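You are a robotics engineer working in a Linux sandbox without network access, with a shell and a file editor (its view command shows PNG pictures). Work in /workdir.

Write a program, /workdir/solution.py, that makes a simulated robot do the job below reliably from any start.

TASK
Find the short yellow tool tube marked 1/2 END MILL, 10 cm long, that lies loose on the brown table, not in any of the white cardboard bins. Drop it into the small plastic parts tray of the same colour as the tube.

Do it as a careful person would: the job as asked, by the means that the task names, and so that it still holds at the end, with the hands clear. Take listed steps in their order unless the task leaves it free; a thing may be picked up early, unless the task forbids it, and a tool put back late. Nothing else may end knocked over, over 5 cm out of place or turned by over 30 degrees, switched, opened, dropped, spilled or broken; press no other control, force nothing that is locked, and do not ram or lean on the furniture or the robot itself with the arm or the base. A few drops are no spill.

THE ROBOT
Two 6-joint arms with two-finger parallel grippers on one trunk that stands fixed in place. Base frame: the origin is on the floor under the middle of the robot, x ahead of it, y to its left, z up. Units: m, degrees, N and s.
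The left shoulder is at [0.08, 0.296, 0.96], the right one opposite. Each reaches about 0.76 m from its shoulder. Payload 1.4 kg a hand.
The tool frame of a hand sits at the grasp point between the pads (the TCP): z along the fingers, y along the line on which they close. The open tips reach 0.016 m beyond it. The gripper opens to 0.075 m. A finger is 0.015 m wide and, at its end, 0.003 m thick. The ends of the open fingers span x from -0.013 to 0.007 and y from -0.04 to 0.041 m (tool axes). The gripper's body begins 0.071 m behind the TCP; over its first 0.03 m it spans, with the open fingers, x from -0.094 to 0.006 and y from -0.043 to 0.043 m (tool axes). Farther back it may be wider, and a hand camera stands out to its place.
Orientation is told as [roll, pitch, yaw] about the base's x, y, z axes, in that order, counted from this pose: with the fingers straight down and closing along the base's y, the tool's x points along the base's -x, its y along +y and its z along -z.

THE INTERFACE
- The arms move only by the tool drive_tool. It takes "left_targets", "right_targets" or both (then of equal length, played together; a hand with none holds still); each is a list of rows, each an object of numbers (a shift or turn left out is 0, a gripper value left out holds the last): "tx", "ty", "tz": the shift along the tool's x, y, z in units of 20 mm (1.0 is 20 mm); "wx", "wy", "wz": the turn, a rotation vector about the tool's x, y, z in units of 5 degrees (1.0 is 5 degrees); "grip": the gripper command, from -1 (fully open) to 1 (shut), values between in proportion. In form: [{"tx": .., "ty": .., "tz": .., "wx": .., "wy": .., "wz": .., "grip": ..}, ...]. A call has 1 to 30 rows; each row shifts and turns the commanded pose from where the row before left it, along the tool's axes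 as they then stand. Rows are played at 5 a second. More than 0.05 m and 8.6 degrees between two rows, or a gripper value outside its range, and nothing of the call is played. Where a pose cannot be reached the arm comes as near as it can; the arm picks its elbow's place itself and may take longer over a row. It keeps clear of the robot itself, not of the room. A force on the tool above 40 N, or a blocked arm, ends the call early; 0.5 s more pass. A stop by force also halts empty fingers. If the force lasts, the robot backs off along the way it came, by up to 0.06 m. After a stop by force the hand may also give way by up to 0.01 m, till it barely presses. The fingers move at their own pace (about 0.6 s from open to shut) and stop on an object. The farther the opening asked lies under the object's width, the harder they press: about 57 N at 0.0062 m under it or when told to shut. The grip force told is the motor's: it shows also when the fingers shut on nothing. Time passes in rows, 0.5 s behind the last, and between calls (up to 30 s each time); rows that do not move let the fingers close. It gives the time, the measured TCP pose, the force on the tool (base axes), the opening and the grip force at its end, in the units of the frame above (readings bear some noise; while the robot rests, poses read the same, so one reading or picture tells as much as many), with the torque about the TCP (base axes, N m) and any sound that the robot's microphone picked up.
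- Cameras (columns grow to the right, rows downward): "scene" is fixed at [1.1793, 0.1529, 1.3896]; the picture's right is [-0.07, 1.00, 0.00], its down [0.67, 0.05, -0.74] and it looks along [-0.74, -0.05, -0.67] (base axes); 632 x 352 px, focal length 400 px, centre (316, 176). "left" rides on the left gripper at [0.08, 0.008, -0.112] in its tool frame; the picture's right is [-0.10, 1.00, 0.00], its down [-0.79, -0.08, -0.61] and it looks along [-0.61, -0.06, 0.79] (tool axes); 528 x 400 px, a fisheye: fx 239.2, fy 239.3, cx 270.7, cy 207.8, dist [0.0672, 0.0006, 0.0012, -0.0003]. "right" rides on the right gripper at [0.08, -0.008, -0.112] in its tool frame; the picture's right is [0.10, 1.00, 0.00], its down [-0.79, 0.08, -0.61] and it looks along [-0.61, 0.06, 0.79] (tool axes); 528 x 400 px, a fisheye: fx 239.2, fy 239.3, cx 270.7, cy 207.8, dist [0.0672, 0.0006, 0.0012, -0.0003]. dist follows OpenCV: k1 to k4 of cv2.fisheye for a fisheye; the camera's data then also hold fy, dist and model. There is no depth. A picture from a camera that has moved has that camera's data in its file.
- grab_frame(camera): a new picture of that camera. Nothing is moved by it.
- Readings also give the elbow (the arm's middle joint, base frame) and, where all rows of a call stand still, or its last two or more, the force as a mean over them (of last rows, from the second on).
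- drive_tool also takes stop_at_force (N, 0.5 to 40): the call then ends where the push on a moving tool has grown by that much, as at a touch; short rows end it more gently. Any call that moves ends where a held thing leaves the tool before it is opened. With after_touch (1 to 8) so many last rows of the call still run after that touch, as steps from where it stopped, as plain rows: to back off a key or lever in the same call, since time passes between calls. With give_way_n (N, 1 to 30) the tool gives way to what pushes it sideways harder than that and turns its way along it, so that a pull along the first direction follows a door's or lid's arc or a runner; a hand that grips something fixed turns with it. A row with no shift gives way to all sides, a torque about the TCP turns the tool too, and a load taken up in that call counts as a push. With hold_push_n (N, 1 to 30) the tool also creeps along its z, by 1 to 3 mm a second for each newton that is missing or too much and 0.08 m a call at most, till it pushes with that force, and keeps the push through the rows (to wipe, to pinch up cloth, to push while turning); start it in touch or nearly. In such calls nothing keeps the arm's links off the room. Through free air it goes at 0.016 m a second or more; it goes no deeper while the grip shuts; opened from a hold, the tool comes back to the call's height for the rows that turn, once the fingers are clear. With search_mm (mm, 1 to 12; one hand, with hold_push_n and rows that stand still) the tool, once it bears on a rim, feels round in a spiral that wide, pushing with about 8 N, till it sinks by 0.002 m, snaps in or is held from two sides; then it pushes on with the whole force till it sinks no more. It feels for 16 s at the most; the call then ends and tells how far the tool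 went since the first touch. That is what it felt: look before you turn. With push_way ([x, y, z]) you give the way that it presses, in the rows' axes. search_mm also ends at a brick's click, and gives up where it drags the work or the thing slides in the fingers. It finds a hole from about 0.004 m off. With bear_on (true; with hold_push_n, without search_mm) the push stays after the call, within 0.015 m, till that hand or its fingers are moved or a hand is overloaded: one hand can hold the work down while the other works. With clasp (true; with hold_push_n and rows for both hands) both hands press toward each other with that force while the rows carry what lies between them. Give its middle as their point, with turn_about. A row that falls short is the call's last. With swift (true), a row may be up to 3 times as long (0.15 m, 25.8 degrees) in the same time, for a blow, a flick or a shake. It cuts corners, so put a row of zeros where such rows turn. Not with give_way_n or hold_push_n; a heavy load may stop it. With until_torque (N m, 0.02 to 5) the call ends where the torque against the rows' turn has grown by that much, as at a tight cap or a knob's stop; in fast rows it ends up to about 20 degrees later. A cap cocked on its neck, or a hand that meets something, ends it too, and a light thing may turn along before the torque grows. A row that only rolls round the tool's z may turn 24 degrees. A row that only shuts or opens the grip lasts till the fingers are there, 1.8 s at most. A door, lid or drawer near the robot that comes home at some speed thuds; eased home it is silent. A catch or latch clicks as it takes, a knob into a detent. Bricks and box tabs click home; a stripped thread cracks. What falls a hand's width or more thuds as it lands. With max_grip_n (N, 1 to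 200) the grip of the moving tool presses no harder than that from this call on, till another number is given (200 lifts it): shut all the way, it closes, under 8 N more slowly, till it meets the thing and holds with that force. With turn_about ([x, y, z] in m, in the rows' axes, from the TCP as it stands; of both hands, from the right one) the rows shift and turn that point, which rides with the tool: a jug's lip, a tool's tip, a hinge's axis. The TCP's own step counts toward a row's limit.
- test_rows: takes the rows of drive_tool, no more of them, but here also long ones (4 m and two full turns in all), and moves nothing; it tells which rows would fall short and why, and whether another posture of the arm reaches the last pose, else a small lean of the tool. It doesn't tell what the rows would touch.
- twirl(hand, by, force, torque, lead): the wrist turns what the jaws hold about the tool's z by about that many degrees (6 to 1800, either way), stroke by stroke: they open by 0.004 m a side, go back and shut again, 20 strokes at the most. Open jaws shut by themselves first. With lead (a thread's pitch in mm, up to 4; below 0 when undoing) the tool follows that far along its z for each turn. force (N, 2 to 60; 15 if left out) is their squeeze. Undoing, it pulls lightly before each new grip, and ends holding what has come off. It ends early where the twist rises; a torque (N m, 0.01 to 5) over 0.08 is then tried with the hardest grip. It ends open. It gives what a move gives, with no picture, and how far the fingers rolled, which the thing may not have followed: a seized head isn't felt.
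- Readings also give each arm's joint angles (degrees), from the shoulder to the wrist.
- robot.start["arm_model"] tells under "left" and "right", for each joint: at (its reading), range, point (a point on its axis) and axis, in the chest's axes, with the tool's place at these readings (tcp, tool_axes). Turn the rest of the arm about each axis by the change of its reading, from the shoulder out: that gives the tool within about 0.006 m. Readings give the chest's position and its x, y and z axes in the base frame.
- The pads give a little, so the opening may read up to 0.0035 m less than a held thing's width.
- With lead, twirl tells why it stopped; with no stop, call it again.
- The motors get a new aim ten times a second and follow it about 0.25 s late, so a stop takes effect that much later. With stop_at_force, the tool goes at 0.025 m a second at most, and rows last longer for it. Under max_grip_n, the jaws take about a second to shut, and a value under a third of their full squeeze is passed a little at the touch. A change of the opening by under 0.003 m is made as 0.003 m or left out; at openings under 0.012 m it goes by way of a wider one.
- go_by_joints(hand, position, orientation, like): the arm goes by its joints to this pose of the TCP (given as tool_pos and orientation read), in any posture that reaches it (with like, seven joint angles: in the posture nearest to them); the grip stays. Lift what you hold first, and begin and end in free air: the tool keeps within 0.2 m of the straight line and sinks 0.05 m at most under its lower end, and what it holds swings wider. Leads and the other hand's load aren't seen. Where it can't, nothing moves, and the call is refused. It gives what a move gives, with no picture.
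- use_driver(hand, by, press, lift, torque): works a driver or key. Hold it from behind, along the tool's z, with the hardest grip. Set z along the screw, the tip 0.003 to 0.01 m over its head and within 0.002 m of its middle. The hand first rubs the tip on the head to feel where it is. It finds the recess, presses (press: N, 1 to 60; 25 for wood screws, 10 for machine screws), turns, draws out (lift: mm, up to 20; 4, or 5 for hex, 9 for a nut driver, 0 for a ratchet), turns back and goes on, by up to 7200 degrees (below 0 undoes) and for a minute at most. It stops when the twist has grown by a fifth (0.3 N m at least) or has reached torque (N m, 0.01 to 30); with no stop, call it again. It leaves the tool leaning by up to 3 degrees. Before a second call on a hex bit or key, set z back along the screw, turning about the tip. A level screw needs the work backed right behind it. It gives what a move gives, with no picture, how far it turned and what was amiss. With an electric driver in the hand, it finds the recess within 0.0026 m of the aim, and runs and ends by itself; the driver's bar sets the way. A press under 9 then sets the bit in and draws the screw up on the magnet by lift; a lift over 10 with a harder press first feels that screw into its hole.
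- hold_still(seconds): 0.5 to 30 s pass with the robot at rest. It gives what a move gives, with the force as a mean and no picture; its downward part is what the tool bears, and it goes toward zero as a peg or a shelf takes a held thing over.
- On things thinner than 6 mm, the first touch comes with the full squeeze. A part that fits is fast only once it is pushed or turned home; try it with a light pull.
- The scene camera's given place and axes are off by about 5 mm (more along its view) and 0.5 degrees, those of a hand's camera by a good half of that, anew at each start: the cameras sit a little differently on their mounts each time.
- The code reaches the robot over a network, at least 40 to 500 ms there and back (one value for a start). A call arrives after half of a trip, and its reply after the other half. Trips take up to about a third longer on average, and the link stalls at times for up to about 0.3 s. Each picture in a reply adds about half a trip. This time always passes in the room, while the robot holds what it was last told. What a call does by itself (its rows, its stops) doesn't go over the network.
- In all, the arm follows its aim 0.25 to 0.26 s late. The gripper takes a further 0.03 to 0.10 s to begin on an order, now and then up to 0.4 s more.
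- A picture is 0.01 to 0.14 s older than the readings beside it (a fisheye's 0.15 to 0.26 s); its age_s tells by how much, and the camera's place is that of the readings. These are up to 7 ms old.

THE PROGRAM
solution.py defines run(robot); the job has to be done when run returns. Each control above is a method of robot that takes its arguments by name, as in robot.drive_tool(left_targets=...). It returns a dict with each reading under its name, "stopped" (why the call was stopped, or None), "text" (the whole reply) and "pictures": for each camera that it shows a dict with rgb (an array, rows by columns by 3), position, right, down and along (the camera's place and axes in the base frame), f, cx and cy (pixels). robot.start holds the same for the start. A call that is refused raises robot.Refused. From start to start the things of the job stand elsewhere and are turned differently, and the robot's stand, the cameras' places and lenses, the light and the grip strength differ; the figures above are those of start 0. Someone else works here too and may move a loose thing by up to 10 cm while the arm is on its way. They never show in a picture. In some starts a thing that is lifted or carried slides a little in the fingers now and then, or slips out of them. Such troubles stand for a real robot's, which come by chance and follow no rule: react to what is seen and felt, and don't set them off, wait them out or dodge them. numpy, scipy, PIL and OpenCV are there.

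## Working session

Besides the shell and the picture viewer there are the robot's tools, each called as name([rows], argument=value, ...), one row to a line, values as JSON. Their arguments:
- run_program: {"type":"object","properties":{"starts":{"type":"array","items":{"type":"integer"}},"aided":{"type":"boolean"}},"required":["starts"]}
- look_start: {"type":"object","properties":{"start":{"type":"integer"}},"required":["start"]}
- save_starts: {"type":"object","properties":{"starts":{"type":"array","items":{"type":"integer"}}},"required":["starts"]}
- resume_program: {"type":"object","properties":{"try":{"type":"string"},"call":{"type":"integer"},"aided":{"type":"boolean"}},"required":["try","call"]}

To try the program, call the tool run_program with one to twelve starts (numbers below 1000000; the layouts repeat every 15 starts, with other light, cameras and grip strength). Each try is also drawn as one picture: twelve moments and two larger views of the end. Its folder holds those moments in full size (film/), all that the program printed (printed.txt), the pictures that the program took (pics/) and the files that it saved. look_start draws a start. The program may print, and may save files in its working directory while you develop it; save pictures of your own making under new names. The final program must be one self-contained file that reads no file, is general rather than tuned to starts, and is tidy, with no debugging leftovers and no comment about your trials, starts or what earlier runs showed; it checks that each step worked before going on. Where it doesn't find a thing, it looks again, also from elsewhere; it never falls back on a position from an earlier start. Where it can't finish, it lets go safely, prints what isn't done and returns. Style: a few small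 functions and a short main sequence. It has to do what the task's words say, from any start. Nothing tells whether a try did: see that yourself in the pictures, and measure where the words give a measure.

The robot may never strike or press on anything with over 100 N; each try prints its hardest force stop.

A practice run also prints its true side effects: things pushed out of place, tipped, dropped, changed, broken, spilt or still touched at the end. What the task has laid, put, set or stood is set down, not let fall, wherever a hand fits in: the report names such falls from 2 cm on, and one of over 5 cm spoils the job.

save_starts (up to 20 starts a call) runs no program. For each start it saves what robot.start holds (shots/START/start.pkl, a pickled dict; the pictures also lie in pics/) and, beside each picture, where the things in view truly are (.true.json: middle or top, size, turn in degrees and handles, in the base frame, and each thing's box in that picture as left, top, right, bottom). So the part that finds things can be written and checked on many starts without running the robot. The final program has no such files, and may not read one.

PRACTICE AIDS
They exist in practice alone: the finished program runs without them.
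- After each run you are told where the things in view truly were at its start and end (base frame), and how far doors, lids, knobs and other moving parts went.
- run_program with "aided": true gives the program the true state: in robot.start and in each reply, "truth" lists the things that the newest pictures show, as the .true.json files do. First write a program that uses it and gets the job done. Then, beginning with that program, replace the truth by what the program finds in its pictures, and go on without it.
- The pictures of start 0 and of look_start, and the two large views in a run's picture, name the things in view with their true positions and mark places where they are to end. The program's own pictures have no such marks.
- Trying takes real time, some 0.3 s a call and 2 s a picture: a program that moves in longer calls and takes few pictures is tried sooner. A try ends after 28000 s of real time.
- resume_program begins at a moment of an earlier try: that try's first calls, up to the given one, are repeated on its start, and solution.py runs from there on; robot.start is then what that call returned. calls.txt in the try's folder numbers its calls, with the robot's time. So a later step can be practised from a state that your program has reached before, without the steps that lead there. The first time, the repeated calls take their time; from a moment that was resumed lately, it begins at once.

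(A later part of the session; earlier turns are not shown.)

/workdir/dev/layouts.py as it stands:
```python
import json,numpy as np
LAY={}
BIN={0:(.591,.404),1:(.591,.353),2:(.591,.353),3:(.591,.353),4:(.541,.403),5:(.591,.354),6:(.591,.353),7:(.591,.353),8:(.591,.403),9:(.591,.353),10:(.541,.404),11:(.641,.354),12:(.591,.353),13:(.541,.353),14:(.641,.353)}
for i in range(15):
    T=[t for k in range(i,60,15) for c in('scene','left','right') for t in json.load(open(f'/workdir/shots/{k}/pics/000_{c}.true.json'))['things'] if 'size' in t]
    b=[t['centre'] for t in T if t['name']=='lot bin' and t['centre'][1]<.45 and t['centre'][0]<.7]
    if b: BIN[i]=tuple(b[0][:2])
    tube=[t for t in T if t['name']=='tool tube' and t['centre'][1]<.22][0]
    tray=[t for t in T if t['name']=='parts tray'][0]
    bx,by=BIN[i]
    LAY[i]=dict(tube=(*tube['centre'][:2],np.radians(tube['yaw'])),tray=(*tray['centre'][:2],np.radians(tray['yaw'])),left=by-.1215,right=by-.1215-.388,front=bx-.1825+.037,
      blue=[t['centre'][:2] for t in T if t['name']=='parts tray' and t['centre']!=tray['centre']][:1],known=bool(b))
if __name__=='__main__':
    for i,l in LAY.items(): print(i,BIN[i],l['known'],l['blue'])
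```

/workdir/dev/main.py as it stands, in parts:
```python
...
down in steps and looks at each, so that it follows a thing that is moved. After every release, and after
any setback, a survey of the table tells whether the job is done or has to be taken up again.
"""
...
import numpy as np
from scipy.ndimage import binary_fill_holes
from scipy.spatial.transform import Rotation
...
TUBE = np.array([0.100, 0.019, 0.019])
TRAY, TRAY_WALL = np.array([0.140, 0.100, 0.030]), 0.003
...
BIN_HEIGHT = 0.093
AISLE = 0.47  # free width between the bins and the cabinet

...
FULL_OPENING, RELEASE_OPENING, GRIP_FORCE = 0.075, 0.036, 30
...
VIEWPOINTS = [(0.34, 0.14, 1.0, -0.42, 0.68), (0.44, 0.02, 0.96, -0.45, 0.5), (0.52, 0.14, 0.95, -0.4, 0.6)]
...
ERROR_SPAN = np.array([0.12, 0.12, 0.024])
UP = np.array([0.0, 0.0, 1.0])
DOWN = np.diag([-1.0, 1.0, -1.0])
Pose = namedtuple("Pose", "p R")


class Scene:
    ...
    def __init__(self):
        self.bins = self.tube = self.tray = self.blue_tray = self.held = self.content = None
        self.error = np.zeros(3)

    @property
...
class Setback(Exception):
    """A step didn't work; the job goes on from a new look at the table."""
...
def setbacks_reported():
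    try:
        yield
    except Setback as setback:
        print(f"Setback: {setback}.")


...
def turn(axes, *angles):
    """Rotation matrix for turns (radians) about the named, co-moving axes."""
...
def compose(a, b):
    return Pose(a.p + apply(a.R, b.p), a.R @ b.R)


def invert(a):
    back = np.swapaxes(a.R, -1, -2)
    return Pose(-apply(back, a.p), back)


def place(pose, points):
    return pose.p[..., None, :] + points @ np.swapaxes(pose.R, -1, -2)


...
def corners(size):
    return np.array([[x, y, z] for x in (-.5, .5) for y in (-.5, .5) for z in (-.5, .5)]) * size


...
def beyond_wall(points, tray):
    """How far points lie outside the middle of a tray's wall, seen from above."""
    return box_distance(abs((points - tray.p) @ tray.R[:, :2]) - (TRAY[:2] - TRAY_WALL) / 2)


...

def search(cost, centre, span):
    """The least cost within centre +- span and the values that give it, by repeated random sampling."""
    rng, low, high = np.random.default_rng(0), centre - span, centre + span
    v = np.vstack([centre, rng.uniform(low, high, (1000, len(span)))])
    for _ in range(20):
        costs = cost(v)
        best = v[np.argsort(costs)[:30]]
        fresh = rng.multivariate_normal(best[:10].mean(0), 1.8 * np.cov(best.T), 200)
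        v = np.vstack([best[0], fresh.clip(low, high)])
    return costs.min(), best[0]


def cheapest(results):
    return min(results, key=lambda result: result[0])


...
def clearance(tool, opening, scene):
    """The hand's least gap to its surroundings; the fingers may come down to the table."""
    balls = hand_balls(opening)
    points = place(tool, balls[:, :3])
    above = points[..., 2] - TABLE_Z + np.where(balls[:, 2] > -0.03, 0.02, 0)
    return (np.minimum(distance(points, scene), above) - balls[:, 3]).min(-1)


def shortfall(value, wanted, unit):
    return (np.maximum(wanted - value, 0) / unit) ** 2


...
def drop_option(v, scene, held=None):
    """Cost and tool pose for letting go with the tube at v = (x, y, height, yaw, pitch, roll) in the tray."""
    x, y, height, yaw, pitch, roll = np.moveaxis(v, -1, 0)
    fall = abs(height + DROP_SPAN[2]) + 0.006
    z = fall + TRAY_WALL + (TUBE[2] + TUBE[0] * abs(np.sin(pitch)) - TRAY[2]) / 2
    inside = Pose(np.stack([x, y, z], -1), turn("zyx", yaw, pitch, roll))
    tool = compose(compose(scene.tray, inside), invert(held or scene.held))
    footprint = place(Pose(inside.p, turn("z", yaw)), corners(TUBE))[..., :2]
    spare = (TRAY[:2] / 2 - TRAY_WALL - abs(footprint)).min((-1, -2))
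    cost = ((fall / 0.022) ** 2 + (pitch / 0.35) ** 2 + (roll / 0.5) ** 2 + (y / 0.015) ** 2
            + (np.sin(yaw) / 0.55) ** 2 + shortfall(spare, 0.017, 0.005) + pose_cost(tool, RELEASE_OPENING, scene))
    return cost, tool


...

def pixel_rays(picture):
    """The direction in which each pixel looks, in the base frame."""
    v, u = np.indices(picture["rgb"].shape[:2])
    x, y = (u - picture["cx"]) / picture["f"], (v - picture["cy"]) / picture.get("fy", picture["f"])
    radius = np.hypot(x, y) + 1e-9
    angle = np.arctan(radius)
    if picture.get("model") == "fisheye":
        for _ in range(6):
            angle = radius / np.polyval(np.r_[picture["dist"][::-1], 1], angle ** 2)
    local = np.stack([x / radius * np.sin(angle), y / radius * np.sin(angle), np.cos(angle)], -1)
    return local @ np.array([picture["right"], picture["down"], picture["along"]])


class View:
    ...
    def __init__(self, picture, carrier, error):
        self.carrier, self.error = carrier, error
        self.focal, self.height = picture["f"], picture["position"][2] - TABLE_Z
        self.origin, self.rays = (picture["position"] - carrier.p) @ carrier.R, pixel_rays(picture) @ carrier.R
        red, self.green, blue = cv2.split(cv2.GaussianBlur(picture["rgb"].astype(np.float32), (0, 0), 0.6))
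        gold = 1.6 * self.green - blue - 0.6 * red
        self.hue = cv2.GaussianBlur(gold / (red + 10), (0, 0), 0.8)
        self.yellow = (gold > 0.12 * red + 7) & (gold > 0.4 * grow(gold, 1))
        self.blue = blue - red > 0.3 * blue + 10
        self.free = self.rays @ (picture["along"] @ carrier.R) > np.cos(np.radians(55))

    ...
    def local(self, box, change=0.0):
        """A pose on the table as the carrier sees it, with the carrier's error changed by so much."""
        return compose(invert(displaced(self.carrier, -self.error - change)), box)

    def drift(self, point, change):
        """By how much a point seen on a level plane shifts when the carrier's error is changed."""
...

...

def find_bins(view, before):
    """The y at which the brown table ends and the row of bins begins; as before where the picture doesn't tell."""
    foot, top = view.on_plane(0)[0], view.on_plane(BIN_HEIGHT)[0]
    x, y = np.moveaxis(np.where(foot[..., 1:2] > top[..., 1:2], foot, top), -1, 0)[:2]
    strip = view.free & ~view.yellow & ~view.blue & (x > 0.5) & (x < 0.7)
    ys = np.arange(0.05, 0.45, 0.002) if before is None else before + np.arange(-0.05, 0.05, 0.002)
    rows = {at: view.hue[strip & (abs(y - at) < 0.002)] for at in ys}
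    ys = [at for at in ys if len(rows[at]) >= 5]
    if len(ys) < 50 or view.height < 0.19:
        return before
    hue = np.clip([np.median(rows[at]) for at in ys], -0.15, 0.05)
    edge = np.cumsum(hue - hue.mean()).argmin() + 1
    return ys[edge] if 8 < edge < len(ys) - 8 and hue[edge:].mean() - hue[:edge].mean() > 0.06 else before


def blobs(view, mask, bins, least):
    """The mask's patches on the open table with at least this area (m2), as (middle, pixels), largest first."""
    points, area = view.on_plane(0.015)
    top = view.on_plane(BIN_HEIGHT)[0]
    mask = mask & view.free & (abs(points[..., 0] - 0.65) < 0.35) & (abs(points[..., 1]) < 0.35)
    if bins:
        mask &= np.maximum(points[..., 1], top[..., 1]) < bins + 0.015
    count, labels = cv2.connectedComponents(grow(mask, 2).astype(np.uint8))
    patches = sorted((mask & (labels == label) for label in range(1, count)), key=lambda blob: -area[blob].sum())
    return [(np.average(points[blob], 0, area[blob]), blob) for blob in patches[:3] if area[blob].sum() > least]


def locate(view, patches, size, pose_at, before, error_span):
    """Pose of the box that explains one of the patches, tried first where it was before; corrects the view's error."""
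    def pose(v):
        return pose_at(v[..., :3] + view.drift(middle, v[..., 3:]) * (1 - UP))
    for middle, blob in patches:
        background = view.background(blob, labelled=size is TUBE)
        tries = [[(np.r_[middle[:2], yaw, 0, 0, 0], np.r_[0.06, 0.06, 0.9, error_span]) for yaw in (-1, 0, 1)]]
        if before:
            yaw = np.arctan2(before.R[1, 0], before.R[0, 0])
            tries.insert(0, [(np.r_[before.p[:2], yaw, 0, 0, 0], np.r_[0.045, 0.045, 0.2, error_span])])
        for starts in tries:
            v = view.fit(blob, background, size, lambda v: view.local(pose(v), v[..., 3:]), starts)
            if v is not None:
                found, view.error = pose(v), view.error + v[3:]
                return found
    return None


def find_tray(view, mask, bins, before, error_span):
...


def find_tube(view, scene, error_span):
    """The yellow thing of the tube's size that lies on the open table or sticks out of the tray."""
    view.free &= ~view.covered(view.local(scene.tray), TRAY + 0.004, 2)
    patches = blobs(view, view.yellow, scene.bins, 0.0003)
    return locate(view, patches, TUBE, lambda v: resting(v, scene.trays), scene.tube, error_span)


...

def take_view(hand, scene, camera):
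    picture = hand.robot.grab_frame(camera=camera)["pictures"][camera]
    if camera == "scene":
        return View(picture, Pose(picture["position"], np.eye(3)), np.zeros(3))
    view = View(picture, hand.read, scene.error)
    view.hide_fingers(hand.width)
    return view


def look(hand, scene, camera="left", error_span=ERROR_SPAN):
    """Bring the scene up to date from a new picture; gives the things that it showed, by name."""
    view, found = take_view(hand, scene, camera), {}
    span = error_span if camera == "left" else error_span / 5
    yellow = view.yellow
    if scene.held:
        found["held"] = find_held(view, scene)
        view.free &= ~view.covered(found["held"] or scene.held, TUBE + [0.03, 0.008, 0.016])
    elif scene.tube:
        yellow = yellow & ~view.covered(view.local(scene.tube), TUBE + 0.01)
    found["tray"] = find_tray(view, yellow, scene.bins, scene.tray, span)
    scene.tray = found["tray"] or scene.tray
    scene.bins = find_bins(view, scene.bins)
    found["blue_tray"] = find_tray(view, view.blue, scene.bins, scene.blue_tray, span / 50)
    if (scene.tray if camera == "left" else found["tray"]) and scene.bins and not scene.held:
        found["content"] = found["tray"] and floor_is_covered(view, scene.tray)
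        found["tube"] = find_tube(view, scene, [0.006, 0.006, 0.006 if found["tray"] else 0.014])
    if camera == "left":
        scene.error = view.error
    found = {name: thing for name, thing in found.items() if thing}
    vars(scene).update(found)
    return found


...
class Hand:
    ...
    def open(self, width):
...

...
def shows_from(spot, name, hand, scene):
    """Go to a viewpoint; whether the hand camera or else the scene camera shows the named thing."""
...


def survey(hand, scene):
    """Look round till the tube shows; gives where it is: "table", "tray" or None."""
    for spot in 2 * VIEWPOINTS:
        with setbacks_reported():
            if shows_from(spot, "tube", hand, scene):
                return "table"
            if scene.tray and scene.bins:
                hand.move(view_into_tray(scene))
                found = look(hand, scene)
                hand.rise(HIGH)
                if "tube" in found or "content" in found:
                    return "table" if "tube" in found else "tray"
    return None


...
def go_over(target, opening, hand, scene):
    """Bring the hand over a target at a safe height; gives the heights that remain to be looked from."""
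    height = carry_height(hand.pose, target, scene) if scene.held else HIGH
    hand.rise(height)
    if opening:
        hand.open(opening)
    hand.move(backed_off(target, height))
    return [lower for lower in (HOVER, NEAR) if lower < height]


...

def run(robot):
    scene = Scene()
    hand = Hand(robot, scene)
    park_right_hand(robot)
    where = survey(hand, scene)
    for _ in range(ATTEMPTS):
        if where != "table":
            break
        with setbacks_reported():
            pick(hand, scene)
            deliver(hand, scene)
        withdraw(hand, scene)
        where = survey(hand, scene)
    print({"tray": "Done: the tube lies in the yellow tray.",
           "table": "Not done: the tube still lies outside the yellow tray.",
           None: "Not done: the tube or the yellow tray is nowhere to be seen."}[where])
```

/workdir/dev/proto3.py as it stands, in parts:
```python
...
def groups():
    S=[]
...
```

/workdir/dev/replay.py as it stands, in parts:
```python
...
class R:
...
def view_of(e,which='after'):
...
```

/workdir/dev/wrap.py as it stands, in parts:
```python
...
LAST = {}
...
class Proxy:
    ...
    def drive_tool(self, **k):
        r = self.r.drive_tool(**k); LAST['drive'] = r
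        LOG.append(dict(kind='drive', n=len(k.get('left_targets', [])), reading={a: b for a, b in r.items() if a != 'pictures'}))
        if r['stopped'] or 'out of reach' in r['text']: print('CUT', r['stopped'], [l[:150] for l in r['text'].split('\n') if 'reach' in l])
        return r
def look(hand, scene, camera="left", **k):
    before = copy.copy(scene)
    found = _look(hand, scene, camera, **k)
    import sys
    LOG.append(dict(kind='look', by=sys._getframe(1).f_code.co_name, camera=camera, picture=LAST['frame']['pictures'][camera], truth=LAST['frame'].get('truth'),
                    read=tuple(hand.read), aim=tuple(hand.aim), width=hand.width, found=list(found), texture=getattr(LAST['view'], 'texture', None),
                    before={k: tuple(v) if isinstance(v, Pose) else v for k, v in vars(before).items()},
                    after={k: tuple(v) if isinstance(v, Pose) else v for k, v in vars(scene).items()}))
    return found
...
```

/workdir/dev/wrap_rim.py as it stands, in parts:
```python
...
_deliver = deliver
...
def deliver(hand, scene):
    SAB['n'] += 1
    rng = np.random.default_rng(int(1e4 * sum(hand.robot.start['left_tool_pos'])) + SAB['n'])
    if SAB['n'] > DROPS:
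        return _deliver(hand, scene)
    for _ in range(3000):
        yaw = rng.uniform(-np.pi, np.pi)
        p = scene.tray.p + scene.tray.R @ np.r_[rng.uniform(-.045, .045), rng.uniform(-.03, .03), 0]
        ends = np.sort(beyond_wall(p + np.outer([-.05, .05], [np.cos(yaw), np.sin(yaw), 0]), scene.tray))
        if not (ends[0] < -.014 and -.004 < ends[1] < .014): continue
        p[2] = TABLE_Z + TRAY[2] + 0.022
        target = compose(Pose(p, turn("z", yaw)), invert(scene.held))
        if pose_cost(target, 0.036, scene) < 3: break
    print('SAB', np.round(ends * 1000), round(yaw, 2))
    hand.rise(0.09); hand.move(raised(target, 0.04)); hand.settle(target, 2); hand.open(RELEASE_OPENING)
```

```bash
cd /workdir && python3 - <<'EOF'
s=open('dev/main.py').read()
def rep(a,b):
    global s
    assert s.count(a)==1,(s.count(a),a)
    s=s.replace(a,b)
rep('''any setback, a survey of the table tells whether the job is done or has to be taken up again.''',
    '''any setback, a survey of table and tray tells whether the job is done or has to be taken up again.''')
rep("from scipy.ndimage import binary_fill_holes","from scipy.ndimage import binary_fill_holes, gaussian_filter, maximum_filter")
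rep("AISLE = 0.47  # free width between the bins and the cabinet","OPEN_TABLE, AISLE = 0.39, 0.47  # from the bins to the table's other edge, and to the cabinet")
rep('''Pose = namedtuple("Pose", "p R")
''','''Pose = namedtuple("Pose", "p R")
ORIGIN = Pose(np.zeros(3), np.eye(3))
''')
rep('''        self.bins = self.tube = self.tray = self.blue_tray = self.held = self.content = None
        self.error = np.zeros(3)
''','''        self.bins = self.tube = self.tray = self.blue_tray = self.content = None
        self.held = self.propped = None  # the tube's pose in the hand, or in the tray with one end on its wall
        self.tray_views = []
        self.error = np.zeros(3)
''')
rep('''def search(cost, centre, span):''','''def in_tray(x, y, yaw, pitch, roll=0.0, height=0.0):
    """Pose of the tube in the tray's frame, with its lower end at this height over the floor."""
    z = height + TRAY_WALL + (TUBE[2] + TUBE[0] * abs(np.sin(pitch)) - TRAY[2]) / 2
    return Pose(np.stack([x, y, z], -1), turn("zyx", yaw, pitch, roll))


def search(cost, centre, span):''')
rep('''    z = fall + TRAY_WALL + (TUBE[2] + TUBE[0] * abs(np.sin(pitch)) - TRAY[2]) / 2
    inside = Pose(np.stack([x, y, z], -1), turn("zyx", yaw, pitch, roll))
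''','''    inside = in_tray(x, y, yaw, pitch, roll, fall)
''')
rep('''def pixel_rays(picture):''','''def camera_axes(picture):
    return np.array([picture["right"], picture["down"], picture["along"]])


def distortion(picture, angle):
    return np.polyval(np.r_[picture["dist"][::-1], 1], angle ** 2)


def pixels_of(points, picture):
    """The rows and columns at which points of the base frame show."""
    x, y, z = np.moveaxis((points - picture["position"]) @ camera_axes(picture).T, -1, 0)
    radius = np.hypot(x, y) + 1e-9
    angle = np.arctan2(radius, z)
    scale = angle * distortion(picture, angle) / radius if picture.get("model") == "fisheye" else 1 / z
    return picture["cy"] + picture.get("fy", picture["f"]) * y * scale, picture["cx"] + picture["f"] * x * scale


def pixel_rays(picture):''')
rep('''radius / np.polyval(np.r_[picture["dist"][::-1], 1], angle ** 2)''','''radius / distortion(picture, angle)''')
rep('''    return local @ np.array([picture["right"], picture["down"], picture["along"]])''','''    return local @ camera_axes(picture)''')
rep('''        self.carrier, self.error = carrier, error
''','''        self.picture, self.carrier, self.error = picture, carrier, error
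''')
rep('''def find_bins(view, before):''','''class TrayEdges:
    """The sharp edges in a view of the tray, save the tray's own, by their direction in the picture."""
    WAYS = 16

    def __init__(self, view, tray):
        self.picture, self.tray = view.picture, compose(view.carrier, view.local(tray))
        way = np.arange(self.WAYS)[:, None, None] * np.pi / self.WAYS
        fine, soft = (np.gradient(cv2.GaussianBlur(np.log(view.green + 10), (0, 0), blur)) for blur in (0.8, 2.5))
        across = [abs(down * np.cos(way) - right * np.sin(way)) for down, right in (fine, soft)]
        sharp = np.maximum(across[0] - across[1] - abs(fine[0] * np.sin(way) + fine[1] * np.cos(way)), 0)
        own = np.zeros(sharp.shape, bool)
        for size in TRAY, TRAY - [2 * TRAY_WALL, 2 * TRAY_WALL, 0]:
            own[self.cells(self.tray, size, 100)] = True
        width = 5 if view.focal / np.linalg.norm(self.tray.p - view.picture["position"]) > 770 else 3
        sharp[maximum_filter(own, (3, width, width), mode="wrap")] = 0
        self.strength = gaussian_filter(sharp / (sharp + 0.02), (0, 0.6, 0.6))

    def cells(self, box, size, count):
        """Direction, row and column at so many points on each edge of a box: along its x, then y, then z."""
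        ends = corners(size)
        points = np.array([np.linspace(ends[i], ends[i + k], count) for k in (4, 2, 1) for i in range(8) if not i & k])
        pixels = pixels_of(place(box, points.reshape(-1, 3)), self.picture)
        row, column = (values.reshape(-1, 12, count) for values in pixels)
        way = np.arctan2(np.gradient(row, axis=-1), np.gradient(column, axis=-1)) * self.WAYS / np.pi
        way, row, column = np.round([way, row, column]).astype(int)
        rows, columns = self.picture["rgb"].shape[:2]
        return way % self.WAYS, row.clip(0, rows - 1), column.clip(0, columns - 1)

    def support(self, inside):
        """How strongly the visible edges of a tube at this pose in the tray show."""
        tube = compose(self.tray, inside)
        strength = self.strength[self.cells(tube, TUBE - [0.004, 0.003, 0.003], 12)].mean(-1).T
        foot = np.where(place(invert(tube), np.array([self.picture["position"]]))[:, 0, 1] < 0, *strength[[0, 2]])
        return strength[1] + strength[3] + 0.5 * foot + 0.4 * (strength[5] + strength[7])


def find_bins(view, before):''')
rep('''        mask &= np.maximum(points[..., 1], top[..., 1]) < bins + 0.015
''','''        mask &= (np.maximum(points[..., 1], top[..., 1]) < bins + 0.015) & (points[..., 1] > bins - OPEN_TABLE - 0.05)
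''')
rep('''        return pose_at(v[..., :3] + view.drift(middle, v[..., 3:]) * (1 - UP))
''','''        return pose_at(v[..., :3] + view.drift(middle, v[..., 3:]) * (1 - UP))
    yaw = np.arctan2(before.R[1, 0], before.R[0, 0]) if before else 0.0
''')
rep('''        tries = [[(np.r_[middle[:2], yaw, 0, 0, 0], np.r_[0.06, 0.06, 0.9, error_span]) for yaw in (-1, 0, 1)]]
        if before:
            yaw = np.arctan2(before.R[1, 0], before.R[0, 0])
''','''        tries = [[(np.r_[middle[:2], yaw + by, 0, 0, 0], np.r_[0.06, 0.06, 0.9, error_span]) for by in (-1, 0, 1)]]
        if before:
''')
rep('''    """The yellow thing of the tube's size that lies on the open table or sticks out of the tray."""
''','''    """The yellow thing of the tube's size that lies on the open table or sticks out of the tray."""
    if scene.propped:
        return compose(scene.tray, scene.propped)
''')
rep('''def take_view(hand, scene, camera):''','''def find_propped(tray_views):
    """The tube's pose in the tray if these views, taken together, show one end up on a wall; None if it lies flat."""
    views = [TrayEdges(view, tray) for view, tray in tray_views]

    def cost(v):
        tube = in_tray(*v.T)
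        low_end, high_end = beyond_wall(place(tube, corners(TUBE)), ORIGIN).reshape(-1, 2, 4).max(-1).T
        misplaced = shortfall(-low_end, 0, 0.01) + shortfall(np.where(v[:, 3] < -0.1, high_end, -high_end), 0, 0.01)
        return misplaced - np.mean([view.support(tube) for view in views], 0)

    span = np.array([0.05, 0.04, np.pi / 12, 0.05])
    flat, propped = (cheapest(search(cost, np.array([0, 0, yaw, pitch]), span) for yaw in np.arange(12) * np.pi / 6)
                     for pitch in (0, -0.32))
    return in_tray(*propped[1]) if -propped[0] > -flat[0] * (1.03 if len(views) > 2 else 1.2) else None


def take_view(hand, scene, camera):''')
rep('''    scene.tray = found["tray"] or scene.tray
''','''    if found["tray"]:
        scene.tray = found["tray"]
        scene.tray_views.append((view, scene.tray))
''')
rep('''    """Look round till the tube shows; gives where it is: "table", "tray" or None."""
    for spot in 2 * VIEWPOINTS:
        with setbacks_reported():
            if shows_from(spot, "tube", hand, scene):
                return "table"
''','''    """Look round till the tube shows; gives where it is: "outside", on the tray's "rim", in the "tray" or None."""
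    for spot in 2 * VIEWPOINTS:
        scene.tray_views, scene.propped = [], None
        with setbacks_reported():
            if shows_from(spot, "tube", hand, scene):
                return "outside"
''')
rep('''                if "tube" in found or "content" in found:
                    return "table" if "tube" in found else "tray"
''','''                if "tube" in found:
                    return "outside"
                if "content" in found:
                    scene.propped = find_propped(scene.tray_views)
                    scene.tube = scene.propped and compose(scene.tray, scene.propped)
                    return "rim" if scene.propped else "tray"
''')
rep('''    """Bring the hand over a target at a safe height; gives the heights that remain to be looked from."""
''','''    """Bring the hand over a target at a safe height; gives the heights that remain to be looked from."""
    if clearance(target, opening or RELEASE_OPENING, scene) < -0.012:
        raise Setback("there is no room for the hand")
''')
rep('''        if where != "table":''','''        if where in ("tray", None):''')
rep('''           "table": "Not done: the tube still lies outside the yellow tray.",''','''           "rim": "Not done: the tube is in the yellow tray, but with one end propped on its wall.",
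           "outside": "Not done: the tube still lies outside the yellow tray.",''')
open('dev/main.py','w').write(s)
EOF
awk 'length>120{print FILENAME": "FNR}' dev/main.py; wc -l dev/main.py
cat > dev/testprop.py <<'EOF'
import sys;sys.path.insert(0,'/workdir/dev')
from inview import *
import proto3
from multiprocessing import Pool
RES=[]
_ch=main.cheapest
def ch(r):
    x=_ch(r);RES.append(x);return x
def job(a):
    G,use=a;V=[];ref=Pose(*G[0]['e']['after']['tray'])
    for i,o in enumerate(G):
        if not o or not use>>i&1: continue
        e=o['e'];view=view_of(e);tray=Pose(*e['after']['tray'])
        if e['camera']=='scene': tray=find_tray(view,view.yellow,e['before']['bins'],Pose(*e['before']['tray']),ERROR_SPAN/5) or tray
        if tray.R[:,0]@ref.R[:,0]<0: tray=Pose(tray.p,tray.R@turn('z',np.pi))
        V.append((view,tray))
    main.cheapest=ch;t0=time.time();P=find_propped(V);main.cheapest=_ch
    t,T=G[0]['tube'],G[0]['tray'];err=None
    if P:
        P=compose(ref,P);d=(P.p-ref.p)-(np.array(t['centre'])-T['centre']);a=np.radians(t['yaw'])
        err=np.round(np.r_[np.r_[d[0]*np.cos(a)+d[1]*np.sin(a),-d[0]*np.sin(a)+d[1]*np.cos(a),d[2]]*1000,(np.degrees(np.arctan2(P.R[1,0],P.R[0,0])-a)+90)%180-90])
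    return G[0]['d'],G[0]['k'],t['centre'][2],len(V),round(RES[-1][0]/RES[-2][0],2),err,time.time()-t0
if __name__=='__main__':
    use=int(sys.argv[1])
    with Pool(2) as p: X=p.map(job,[(G,use) for G in proto3.groups()])
    for x in X:
        if x[2]>.755 or x[5] is not None: print(*x[:6])
    print('flat',np.percentile([x[4] for x in X if x[2]<=.755],[0,50,90,95,100]),len(X),'time',np.mean([x[6] for x in X]))
EOF
export OMP_NUM_THREADS=1 OPENBLAS_NUM_THREADS=1; timeout 280 python3 dev/testprop.py 7; timeout 280 python3 dev/testprop.py 5
```

```text
850 dev/main.py
013_start49 12 0.767 3 1.92 [-1.  0.  0. -3.]
013_start51 9 0.766 3 1.74 [-1. -4.  2. -3.]
018_start302 21 0.767 3 1.22 [-1.  3. -1.  0.]
018_start302 29 0.767 2 1.48 [-2.  6.  1. -5.]
018_start302 36 0.767 3 1.17 [-2.  2. -1.  1.]
018_start302 43 0.766 3 1.14 [ 3.  5.  5. -7.]
018_start304 7 0.77 3 1.69 [-2. -1.  0. -2.]
018_start304 14 0.768 3 1.73 [-1.  3.  2. -1.]
018_start306 12 0.769 3 1.75 [-0. -3. -1. -1.]
018_start306 26 0.766 3 1.29 [ 1.  1. -0. -0.]
018_start309 15 0.767 3 1.55 [ 2. -1. -1. -1.]
018_start309 22 0.766 3 1.44 [ 3.  0. -0. -2.]
018_start311 7 0.768 3 1.89 [-2.  0.  1.  2.]
018_start311 28 0.756 3 0.75 None
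flat [0.51  0.67  0.836 0.85  0.89 ] 77 time 3.37334165015778
013_start49 12 0.767 2 1.67 [-2.  1.  0. -3.]
013_start51 9 0.766 2 1.67 [-1. -3.  0. -3.]
018_start302 21 0.767 2 1.26 [-1.  5. -1. -3.]
018_start302 29 0.767 2 1.48 [-2.  6.  1. -5.]
018_start302 36 0.767 2 1.35 [-1.  5. -1. -4.]
018_start302 43 0.766 2 1.04 None
018_start304 7 0.77 2 1.37 [-6. -0. -2. -2.]
018_start304 14 0.768 2 1.49 [-3.  2.  2. -3.]
018_start306 12 0.769 2 1.27 [-9. -2. -0. -0.]
018_start306 26 0.766 2 1.24 [-2.  2. -0. -1.]
018_start309 15 0.767 2 1.18 None
018_start309 22 0.766 2 1.14 None
018_start311 7 0.768 2 1.62 [-1.  0.  1.  2.]
018_start311 28 0.756 2 0.88 None
flat [0.65 0.8  0.95 1.01 1.12] 77 time 2.3279494434208066
```

```bash
cd /workdir && python3 dev/show.py t 018_start302 | sed -n 22,42p | cut -c1-140; cat dev/regress.py
```

```text
20 look   scene z268 w35 err[0. 1. 7.] wall 7 tray(2 1 0|0) blue CONTENT
21 look   left  z151 w35 err[0. 1. 6.] wall 7 tray(3 -3 0|-1) blue CONTENT
22 look   left  z159 w44 err[0. 1. 4.] wall -1 tray(3 1 0|0) blue CONTENT
23 look   left  z104 w44 err[ 2. -1. -2.] wall -1 tray(7 -9 0|1) blue
24 look   left  z 64 w44 err[ 2. -1. -2.] wall -1 tray(8 -12 0|2) tube(-4 9 -3|11) blue
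25 look   left  z132 w60 err[ 9. -1. -4.] wall -1 tray(16 -42 0|5) tube(2 -9 -18|13)
26 look   left  z127 w45 err[ 8. -2. -6.] wall -1 tray(8 -21 0|3) tube(-5 0 -3|13) blue
27 look   left  z142 w60 err[13. -2. -4.] wall -1 tray(18 -51 0|6) tube(1 -18 -18|15)
28 look   left  z254 w60 err[ 8. -3.  3.] wall -29 tray(1 -33 0|4) tube(62 -132 -18|26) blue
29 look   left  z142 w66 err[ 2. -1. -2.] wall -29 tray(3 -7 0|1) blue CONTENT
30 look   left  z158 w46 err[ 1. -0.  3.] wall -13 tray(2 -4 0|0) blue CONTENT
31 look   left  z100 w46 err[ 3. -1. -2.] wall -13 tray(8 -11 0|2) tube(-6 9 1|11) blue
32 look   left  z134 w58 err[ 10.   0. -11.] wall -13 tray(29 -58 0|3) tube(10 -15 -18|13)
33 look   left  z119 w44 err[3. 0. 4.] wall -13 tray(4 -8 0|2) blue CONTENT
34 look   left  z262 w44 err[1. 0. 5.] wall -3 tray(1 0 0|1) blue
35 look   scene z262 w44 err[1. 0. 5.] wall 7 tray(0 1 0|1) blue CONTENT
36 look   left  z151 w44 err[1. 1. 5.] wall 7 tray(3 -5 0|0) blue CONTENT
37 look   left  z155 w48 err[1. 1. 4.] wall 7 tray(4 -1 0|0) blue CONTENT
38 look   left  z 97 w48 err[1. 1. 4.] wall 7 tray(3 -2 0|0) blue CONTENT
39 look   left  z 66 w48 err[1. 1. 4.] wall 7 tray(2 -4 0|0)
40 look   left  z 69 w18 err[1. 1. 4.] wall 7 held(3 -1 3|-1)tilt 16/119
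import sys;sys.path.insert(0,'/workdir/dev')
from replay import *
from show import tr
from multiprocessing import Pool
def job(d):
    out=[]
    for k,e in enumerate(looks(d)):
        s=state(e['before']);z=e['read'][0][2]-.74
        f=look(H(e),s,e['camera'],ERROR_SPAN/(3 if e['by']=='pick' else 1+(e['by']=='close_in')*(int(z<.11)+int(z<.062))))
        for n in 'tube','tray','held':
            if (n in f)!=(n in e['found']): out.append('%d%s%s%s'%(k,e['camera'][0],'+' if n in f else '-',n))
            elif n in f:
                x=np.linalg.norm(f[n].p-e['after'][n][0])
                if x>.008: out.append('%d%s~%s%d'%(k,e['camera'][0],n,x*1000))
    return d[4:]+' '+' '.join(out)
with Pool(2) as p: print('\n'.join(p.map(job,runs(sys.argv[1]))))
```

```bash
cd /workdir && python3 - <<'EOF'
s=open('dev/main.py').read()
def rep(a,b):
    global s
    assert s.count(a)==1,(s.count(a),a)
    s=s.replace(a,b)
rep('''    if scene.propped:
        return compose(scene.tray, scene.propped)
''','')
rep('''    if (scene.tray if camera == "left" else found["tray"]) and scene.bins and not scene.held:
''','''    if scene.propped:
        found["tube"] = found["tray"] and compose(scene.tray, scene.propped)
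    elif (scene.tray if camera == "left" else found["tray"]) and scene.bins and not scene.held:
''')
open('dev/main.py','w').write(s)
s=open('dev/wrap.py').read()
s=s.replace("for k, v in vars(before).items()}","for k, v in vars(before).items() if k != 'tray_views'}").replace("for k, v in vars(scene).items()}","for k, v in vars(scene).items() if k != 'tray_views'}")
s=s.replace("def run(robot):","""_fp, _ch, RES = find_propped, cheapest, []
def cheapest(r):
    RES.append(_ch(r)); return RES[-1]
def find_propped(views):
    P = _fp(views)
    t = [t['centre'][2] for t in LAST['frame'].get('truth') or [] if t['name'] == 'tool tube' and t['centre'][1] < .25]
    print('  propped?', P is not None, len(views), round(RES[-1][0] / RES[-2][0], 2), 'true z', t)
    return P
def run(robot):""")
s=s.replace("[l[:150] for l in r['text'].split('\\n') if 'reach' in l])","[l[60:110] for l in r['text'].split('\\n') if 'reach' in l])").replace("print('CUT', r['stopped'],","print('CUT',").replace("if r['stopped'] or 'out of reach' in r['text']: print","if 'out of reach' in r['text']: print")
open('dev/wrap.py','w').write(s)
s=open('dev/wrap_rim.py').read()
s=s.replace("ends[0] < -.014 and -.004 < ends[1] < .014","ends[0] < -.024 and .003 < ends[1] < .014").replace("< 3: break\n","< 3: break\n    else:\n        return _deliver(hand, scene)\n")
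open('dev/wrap_rim.py','w').write(s)
EOF
(cat dev/main.py dev/wrap.py dev/wrap_rim.py; echo "DROPS = 2") > solution.py; python3 -c "import ast;ast.parse(open('solution.py').read())"
```

```text
(no output)
```

run_program(starts=[300,301,303,305,307,308,310,312,313,314], aided=true)

```text
start 300: the program ran to its end; ended at 66 s after 34 calls; force stops 0; side effects: none; picture: runs/019_start300/film.png
truly, at the start (base frame, m): tool tube middle [0.513, 0.188, 0.749], turned -18.0 degrees; parts tray middle [0.762, 0.06, 0.755], turned 150.0 degrees; tool tube middle [0.533, 0.427, 0.753], turned -177.0 degrees; drill bit middle [0.596, 0.362, 0.748], turned -176.0 degrees; tool tube middle [0.62, 0.32, 0.756], turned 3.0 degrees; lot bin middle [0.591, 0.403, 0.838], turned -90.0 degrees; drill bit middle [0.62, 0.463, 0.747], turned -176.0 degrees; tool tube middle [0.527, 0.565, 0.759], turned -4.0 degrees
truly, at the end (base frame, m): tool tube middle [0.761, 0.064, 0.752], turned -36.0 degrees; parts tray middle [0.763, 0.061, 0.755], turned 150.0 degrees; tool tube middle [0.62, 0.32, 0.756], turned 3.0 degrees; flange nut middle [0.89, 0.09, 0.751], turned -50.0 degrees; flange nut middle [0.89, 0.13, 0.751], turned -70.0 degrees; flange nut middle [0.89, 0.17, 0.751], turned -90.0 degrees; parts tray middle [0.91, 0.13, 0.755], turned -90.0 degrees; flange nut middle [0.93, 0.09, 0.751], turned 10.0 degrees; flange nut middle [0.93, 0.13, 0.751], turned -10.0 degrees; drill bit middle [0.596, 0.362, 0.748], turned -176.0 degrees; flange nut middle [0.93, 0.17, 0.751], turned -30.0 degrees; lot bin middle [0.591, 0.403, 0.838], turned -90.0 degrees; small carton middle [0.887, 0.348, 0.76], turned 38.0 degrees; tool tube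 middle [0.533, 0.427, 0.753], turned -177.0 degrees; drill bit middle [0.62, 0.463, 0.747], turned -176.0 degrees; tool tube middle [0.623, 0.496, 0.756], turned 0.0 degrees
truly, parts that move: horizontal mill emergency stop slides from 0 (shut) to 8 (open) mm: 0 at the start, 0 to 0 on the way, 0 at the end
  propped? False 3 0.58 true z [0.752]
Done: the tube lies in the yellow tray.
clock 65.6 looks 10

start 301: the program ran to its end; ended at 63 s after 36 calls; force stops 0; side effects: none; picture: runs/019_start301/film.png
truly, at the start (base frame, m): tool tube middle [0.628, 0.175, 0.749], turned -12.0 degrees; parts tray middle [0.574, -0.045, 0.755], turned -116.0 degrees; tool tube middle [0.533, 0.377, 0.753], turned -177.0 degrees; drill bit middle [0.595, 0.313, 0.748], turned -176.0 degrees; tool tube middle [0.62, 0.27, 0.756], turned 3.0 degrees; lot bin middle [0.591, 0.354, 0.838], turned -90.0 degrees; tool tube middle [0.527, 0.515, 0.759], turned -4.0 degrees; drill bit middle [0.62, 0.413, 0.747], turned -176.0 degrees; tool tube middle [0.623, 0.446, 0.756], turned 0.0 degrees
truly, at the end (base frame, m): tool tube middle [0.57, -0.046, 0.752], turned -123.0 degrees; parts tray middle [0.574, -0.045, 0.755], turned -116.0 degrees; tool tube middle [0.62, 0.27, 0.756], turned 3.0 degrees; flange nut middle [0.846, -0.01, 0.751], turned -50.0 degrees; flange nut middle [0.846, 0.03, 0.751], turned -70.0 degrees; flange nut middle [0.846, 0.07, 0.751], turned -90.0 degrees; drill bit middle [0.595, 0.313, 0.748], turned -176.0 degrees; parts tray middle [0.866, 0.03, 0.755], turned -90.0 degrees; flange nut middle [0.886, -0.01, 0.751], turned 10.0 degrees; flange nut middle [0.886, 0.03, 0.751], turned -10.0 degrees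; flange nut middle [0.886, 0.07, 0.751], turned -30.0 degrees; lot bin middle [0.591, 0.354, 0.838], turned -90.0 degrees; tool tube middle [0.533, 0.377, 0.753], turned -177.0 degrees
  propped? False 3 0.74 true z [0.752]
Done: the tube lies in the yellow tray.
clock 62.9 looks 10

start 303: the program ran to its end; ended at 59 s after 33 calls; force stops 0; side effects: none; picture: runs/019_start303/film.png
truly, at the start (base frame, m): tool tube middle [0.536, 0.11, 0.749], turned -45.0 degrees; parts tray middle [0.653, -0.106, 0.755], turned -3.0 degrees; tool tube middle [0.527, 0.515, 0.759], turned -4.0 degrees; tool tube middle [0.533, 0.377, 0.753], turned -177.0 degrees; end mill middle [0.503, 0.594, 0.75], turned -1.0 degrees; tool tube middle [0.531, 0.563, 0.753], turned 7.0 degrees; tool tube middle [0.504, 0.633, 0.756], turned -168.0 degrees; tool tube middle [0.522, 0.687, 0.759], turned 8.0 degrees; lot bin middle [0.591, 0.353, 0.838], turned -90.0 degrees; tool tube middle [0.623, 0.446, 0.756], turned 0.0 degrees; drill bit middle [0.62, 0.413, 0.747], turned -176.0 degrees; drill bit middle [0.596, 0.312, 0.748], turned -176.0 degrees; lot bin middle [0.595, 0.602, 0.838], turned -90.0 degrees; tool tube middle [0.62, 0.27, 0.756], turned 3.0 degrees
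truly, at the end (base frame, m): tool tube middle [0.647, -0.093, 0.752], turned -4.0 degrees; parts tray middle [0.653, -0.106, 0.755], turned -3.0 degrees; flange nut middle [0.834, -0.01, 0.751], turned -50.0 degrees; flange nut middle [0.834, 0.03, 0.751], turned -70.0 degrees; flange nut middle [0.834, 0.07, 0.751], turned -90.0 degrees; parts tray middle [0.854, 0.03, 0.755], turned -90.0 degrees; tool tube middle [0.62, 0.27, 0.756], turned 3.0 degrees; flange nut middle [0.874, -0.01, 0.751], turned 10.0 degrees; flange nut middle [0.874, 0.03, 0.751], turned -10.0 degrees; flange nut middle [0.874, 0.07, 0.751], turned -30.0 degrees; drill bit middle [0.596, 0.312, 0.748], turned -176.0 degrees; lot bin middle [0.591, 0.353, 0.838], turned -90.0 degrees; tool tube middle [0.533, 0.377, 0.753], turned -177.0 degrees
  propped? False 3 0.94 true z [0.752]
Done: the tube lies in the yellow tray.
clock 59.1 looks 10

start 305: the program ran to its end; ended at 134 s after 77 calls; force stops 0; side effects: none; picture: runs/019_start305/film.png
truly, at the start (base frame, m): tool tube middle [0.549, 0.152, 0.749], turned -111.0 degrees; parts tray middle [0.581, -0.083, 0.755], turned -57.0 degrees; tool tube middle [0.527, 0.515, 0.759], turned -4.0 degrees; end mill middle [0.503, 0.594, 0.75], turned -1.0 degrees; tool tube middle [0.531, 0.563, 0.753], turned 7.0 degrees; tool tube middle [0.504, 0.633, 0.756], turned -168.0 degrees; tool tube middle [0.533, 0.377, 0.753], turned -177.0 degrees; tool tube middle [0.522, 0.687, 0.759], turned 8.0 degrees; tool tube middle [0.623, 0.446, 0.756], turned 0.0 degrees; lot bin middle [0.591, 0.353, 0.838], turned -90.0 degrees; lot bin middle [0.595, 0.602, 0.838], turned -90.0 degrees; drill bit middle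 [0.62, 0.413, 0.747], turned -176.0 degrees; drill bit middle [0.596, 0.312, 0.748], turned -176.0 degrees
truly, at the end (base frame, m): tool tube middle [0.573, -0.107, 0.766], turned 137.0 degrees; parts tray middle [0.583, -0.082, 0.755], turned -59.0 degrees; flange nut middle [0.823, -0.01, 0.751], turned -50.0 degrees; flange nut middle [0.823, 0.03, 0.751], turned -70.0 degrees; flange nut middle [0.823, 0.07, 0.751], turned -90.0 degrees; tool tube middle [0.62, 0.27, 0.756], turned 3.0 degrees; parts tray middle [0.843, 0.03, 0.755], turned -90.0 degrees; flange nut middle [0.863, -0.01, 0.751], turned 10.0 degrees; flange nut middle [0.863, 0.03, 0.751], turned -10.0 degrees; flange nut middle [0.863, 0.07, 0.751], turned -30.0 degrees; drill bit middle [0.596, 0.312, 0.748], turned -176.0 degrees; lot bin middle [0.591, 0.353, 0.838], turned -90.0 degrees; tool tube middle [0.533, 0.377, 0.753], turned -177.0 degrees
SAB [-44.   8.] -0.58
  propped? True 3 1.03 true z [0.766]
SAB [-29.  10.] -0.96
  propped? True 3 1.17 true z [0.766]
Setback: the fingers didn't get down to the tube.
  propped? False 3 0.92 true z [0.766]
Done: the tube lies in the yellow tray.
clock 133.4 looks 21

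start 307: the program ran to its end; ended at 91 s after 54 calls; force stops 0; side effects: none; picture: runs/019_start307/film.png
truly, at the start (base frame, m): tool tube middle [0.509, 0.094, 0.749], turned 79.0 degrees; parts tray middle [0.488, -0.073, 0.755], turned -105.0 degrees; tool tube middle [0.533, 0.377, 0.753], turned -177.0 degrees; drill bit middle [0.596, 0.312, 0.748], turned -176.0 degrees; tool tube middle [0.62, 0.27, 0.756], turned 3.0 degrees; lot bin middle [0.591, 0.353, 0.838], turned -90.0 degrees; drill bit middle [0.62, 0.413, 0.747], turned -176.0 degrees; tool tube middle [0.527, 0.515, 0.759], turned -4.0 degrees; tool tube middle [0.623, 0.446, 0.756], turned 0.0 degrees; flange nut middle [0.718, 0.07, 0.751], turned -90.0 degrees
truly, at the end (base frame, m): tool tube middle [0.494, -0.053, 0.752], turned -56.0 degrees; parts tray middle [0.487, -0.073, 0.755], turned -104.0 degrees; flange nut middle [0.718, -0.01, 0.751], turned -50.0 degrees; flange nut middle [0.718, 0.03, 0.751], turned -70.0 degrees; flange nut middle [0.718, 0.07, 0.751], turned -90.0 degrees; parts tray middle [0.738, 0.03, 0.755], turned -90.0 degrees; flange nut middle [0.758, -0.01, 0.751], turned 10.0 degrees; flange nut middle [0.758, 0.03, 0.751], turned -10.0 degrees; flange nut middle [0.758, 0.07, 0.751], turned -30.0 degrees; lot bin middle [0.591, 0.353, 0.838], turned -90.0 degrees; tool tube middle [0.533, 0.377, 0.753], turned -177.0 degrees
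truly, parts that move: horizontal mill emergency stop slides from 0 (shut) to 8 (open) mm: 0 at the start, 0 to 0 on the way, 0 at the end
SAB [-34.   8.] -1.08
  propped? True 3 1.61 true z [0.769]
SAB [-40.   4.] -1.61
  propped? False 3 0.75 true z [0.752]
Done: the tube lies in the yellow tray.
clock 90.8 looks 15

start 308: the program ran to its end; ended at 55 s after 35 calls; force stops 0; side effects: none; picture: runs/019_start308/film.png
truly, at the start (base frame, m): tool tube middle [0.525, 0.149, 0.749], turned -63.0 degrees; parts tray middle [0.708, -0.006, 0.755], turned -66.0 degrees; tool tube middle [0.583, 0.427, 0.753], turned -177.0 degrees; drill bit middle [0.646, 0.362, 0.748], turned -176.0 degrees; tool tube middle [0.67, 0.32, 0.756], turned 3.0 degrees; lot bin middle [0.641, 0.403, 0.838], turned -90.0 degrees; drill bit middle [0.67, 0.463, 0.747], turned -176.0 degrees
truly, at the end (base frame, m): tool tube middle [0.707, -0.016, 0.752], turned -83.0 degrees; parts tray middle [0.708, -0.006, 0.755], turned -66.0 degrees; flange nut middle [0.834, 0.04, 0.751], turned -50.0 degrees; flange nut middle [0.834, 0.08, 0.751], turned -70.0 degrees; flange nut middle [0.834, 0.12, 0.751], turned -90.0 degrees; parts tray middle [0.854, 0.08, 0.755], turned -90.0 degrees; flange nut middle [0.874, 0.04, 0.751], turned 10.0 degrees; flange nut middle [0.874, 0.08, 0.751], turned -10.0 degrees; flange nut middle [0.874, 0.12, 0.751], turned -30.0 degrees; tool tube middle [0.67, 0.32, 0.756], turned 3.0 degrees; drill bit middle [0.646, 0.362, 0.748], turned -176.0 degrees; lot bin middle [0.641, 0.403, 0.838], turned -90.0 degrees; tool tube middle [0.583, 0.427, 0.753], turned -177.0 degrees; drill bit middle [0.67, 0.463, 0.747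], turned -176.0 degrees
truly, parts that move: horizontal mill emergency stop slides from 0 (shut) to 8 (open) mm: 0 at the start, 0 to 0 on the way, 0 at the end
  propped? False 3 0.65 true z [0.752]
Done: the tube lies in the yellow tray.
clock 54.5 looks 10

start 310: the program ran to its end; ended at 71 s after 36 calls; force stops 0; side effects: none; picture: runs/019_start310/film.png
truly, at the start (base frame, m): tool tube middle [0.666, 0.172, 0.749], turned 16.0 degrees; parts tray middle [0.698, -0.032, 0.755], turned 94.0 degrees; tool tube middle [0.57, 0.32, 0.756], turned 3.0 degrees; tool tube middle [0.483, 0.427, 0.753], turned -177.0 degrees; drill bit middle [0.546, 0.362, 0.748], turned -176.0 degrees; lot bin middle [0.541, 0.403, 0.838], turned -90.0 degrees
truly, at the end (base frame, m): tool tube middle [0.679, -0.041, 0.752], turned -69.0 degrees; parts tray middle [0.698, -0.032, 0.755], turned 94.0 degrees; flange nut middle [0.84, -0.002, 0.751], turned -50.0 degrees; flange nut middle [0.84, 0.038, 0.751], turned -70.0 degrees; flange nut middle [0.84, 0.078, 0.751], turned -90.0 degrees; parts tray middle [0.86, 0.038, 0.755], turned -90.0 degrees; flange nut middle [0.88, -0.002, 0.751], turned 10.0 degrees; flange nut middle [0.88, 0.038, 0.751], turned -10.0 degrees; flange nut middle [0.88, 0.078, 0.751], turned -30.0 degrees; tool tube middle [0.57, 0.32, 0.756], turned 3.0 degrees; drill bit middle [0.546, 0.362, 0.748], turned -176.0 degrees; lot bin middle [0.541, 0.403, 0.838], turned -90.0 degrees; small carton middle [0.837, 0.348, 0.76], turned 38.0 degrees
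  propped? False 3 0.89 true z [0.752]
Done: the tube lies in the yellow tray.
clock 70.6 looks 10

start 312: the program ran to its end; ended at 52 s after 31 calls; force stops 0; side effects: none; picture: runs/019_start312/film.png
truly, at the start (base frame, m): tool tube middle [0.62, 0.056, 0.749], turned -162.0 degrees; parts tray middle [0.655, -0.095, 0.755], turned 9.0 degrees; tool tube middle [0.533, 0.377, 0.753], turned -177.0 degrees; tool tube middle [0.62, 0.27, 0.756], turned 3.0 degrees; drill bit middle [0.596, 0.312, 0.748], turned -176.0 degrees; lot bin middle [0.591, 0.353, 0.838], turned -90.0 degrees
truly, at the end (base frame, m): tool tube middle [0.659, -0.086, 0.752], turned 169.0 degrees; parts tray middle [0.655, -0.095, 0.755], turned 9.0 degrees; flange nut middle [0.811, -0.01, 0.751], turned -50.0 degrees; flange nut middle [0.811, 0.03, 0.751], turned -70.0 degrees; flange nut middle [0.811, 0.07, 0.751], turned -90.0 degrees; parts tray middle [0.831, 0.03, 0.755], turned -90.0 degrees; flange nut middle [0.851, -0.01, 0.751], turned 10.0 degrees; flange nut middle [0.851, 0.03, 0.751], turned -10.0 degrees; flange nut middle [0.851, 0.07, 0.751], turned -30.0 degrees; tool tube middle [0.62, 0.27, 0.756], turned 3.0 degrees; drill bit middle [0.596, 0.312, 0.748], turned -176.0 degrees; lot bin middle [0.591, 0.353, 0.838], turned -90.0 degrees; tool tube middle [0.533, 0.377, 0.753], turned -177.0 degrees
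truly, parts that move: horizontal mill emergency stop slides from 0 (shut) to 8 (open) mm: 0 at the start, 0 to 0 on the way, 0 at the end
  propped? False 3 0.9 true z [0.752]
Done: the tube lies in the yellow tray.
clock 51.5 looks 10

start 313: the program ran to its end; ended at 53 s after 27 calls; force stops 0; side effects: none; picture: runs/019_start313/film.png
truly, at the start (base frame, m): tool tube middle [0.447, 0.107, 0.749], turned -105.0 degrees; parts tray middle [0.507, -0.047, 0.755], turned -69.0 degrees; tool tube middle [0.483, 0.377, 0.753], turned -177.0 degrees; tool tube middle [0.57, 0.27, 0.756], turned 3.0 degrees; lot bin middle [0.541, 0.353, 0.838], turned -90.0 degrees; drill bit middle [0.57, 0.413, 0.747], turned -176.0 degrees; tool tube middle [0.477, 0.515, 0.759], turned -4.0 degrees; tool tube middle [0.573, 0.446, 0.756], turned 0.0 degrees; tool tube middle [0.481, 0.563, 0.753], turned 7.0 degrees; flange nut middle [0.703, -0.01, 0.751], turned -50.0 degrees; flange nut middle [0.703, 0.07, 0.751], turned -90.0 degrees
truly, at the end (base frame, m): tool tube middle [0.493, -0.045, 0.752], turned 142.0 degrees; parts tray middle [0.506, -0.047, 0.755], turned -69.0 degrees; flange nut middle [0.703, -0.01, 0.751], turned -50.0 degrees; flange nut middle [0.703, 0.03, 0.751], turned -70.0 degrees; flange nut middle [0.703, 0.07, 0.751], turned -90.0 degrees; parts tray middle [0.723, 0.03, 0.755], turned -90.0 degrees; flange nut middle [0.743, -0.01, 0.751], turned 10.0 degrees; flange nut middle [0.743, 0.03, 0.751], turned -10.0 degrees; flange nut middle [0.743, 0.07, 0.751], turned -30.0 degrees; lot bin middle [0.541, 0.353, 0.838], turned -90.0 degrees; tool tube middle [0.483, 0.377, 0.753], turned -177.0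 degrees
SAB [-33.  11.] -0.35
  propped? False 3 0.76 true z [0.752]
Done: the tube lies in the yellow tray.
clock 52.3 looks 8

start 314: the program ran to its end; ended at 70 s after 35 calls; force stops 0; side effects: none; picture: runs/019_start314/film.png
truly, at the start (base frame, m): tool tube middle [0.54, 0.091, 0.749], turned -119.0 degrees; parts tray middle [0.634, -0.071, 0.755], turned -161.0 degrees; tool tube middle [0.583, 0.377, 0.753], turned -177.0 degrees; drill bit middle [0.646, 0.312, 0.748], turned -176.0 degrees; tool tube middle [0.67, 0.27, 0.756], turned 3.0 degrees
truly, at the end (base frame, m): tool tube middle [0.634, -0.076, 0.752], turned -155.0 degrees; parts tray middle [0.634, -0.071, 0.755], turned -161.0 degrees; flange nut middle [0.762, -0.01, 0.751], turned -50.0 degrees; flange nut middle [0.762, 0.03, 0.751], turned -70.0 degrees; flange nut middle [0.762, 0.07, 0.751], turned -90.0 degrees; parts tray middle [0.782, 0.03, 0.755], turned -90.0 degrees; flange nut middle [0.802, -0.01, 0.751], turned 10.0 degrees; flange nut middle [0.802, 0.03, 0.751], turned -10.0 degrees; flange nut middle [0.802, 0.07, 0.751], turned -30.0 degrees; tool tube middle [0.67, 0.27, 0.756], turned 3.0 degrees; drill bit middle [0.646, 0.312, 0.748], turned -176.0 degrees; lot bin middle [0.641, 0.353, 0.838], turned -90.0 degrees; tool tube middle [0.583, 0.377, 0.753], turned -177.0 degrees
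  propped? False 3 0.65 true z [0.752]
Done: the tube lies in the yellow tray.
clock 69.2 looks 10
```

```bash
cd /workdir && cp dev/main.py solution.py
```

```text
(no output)
```

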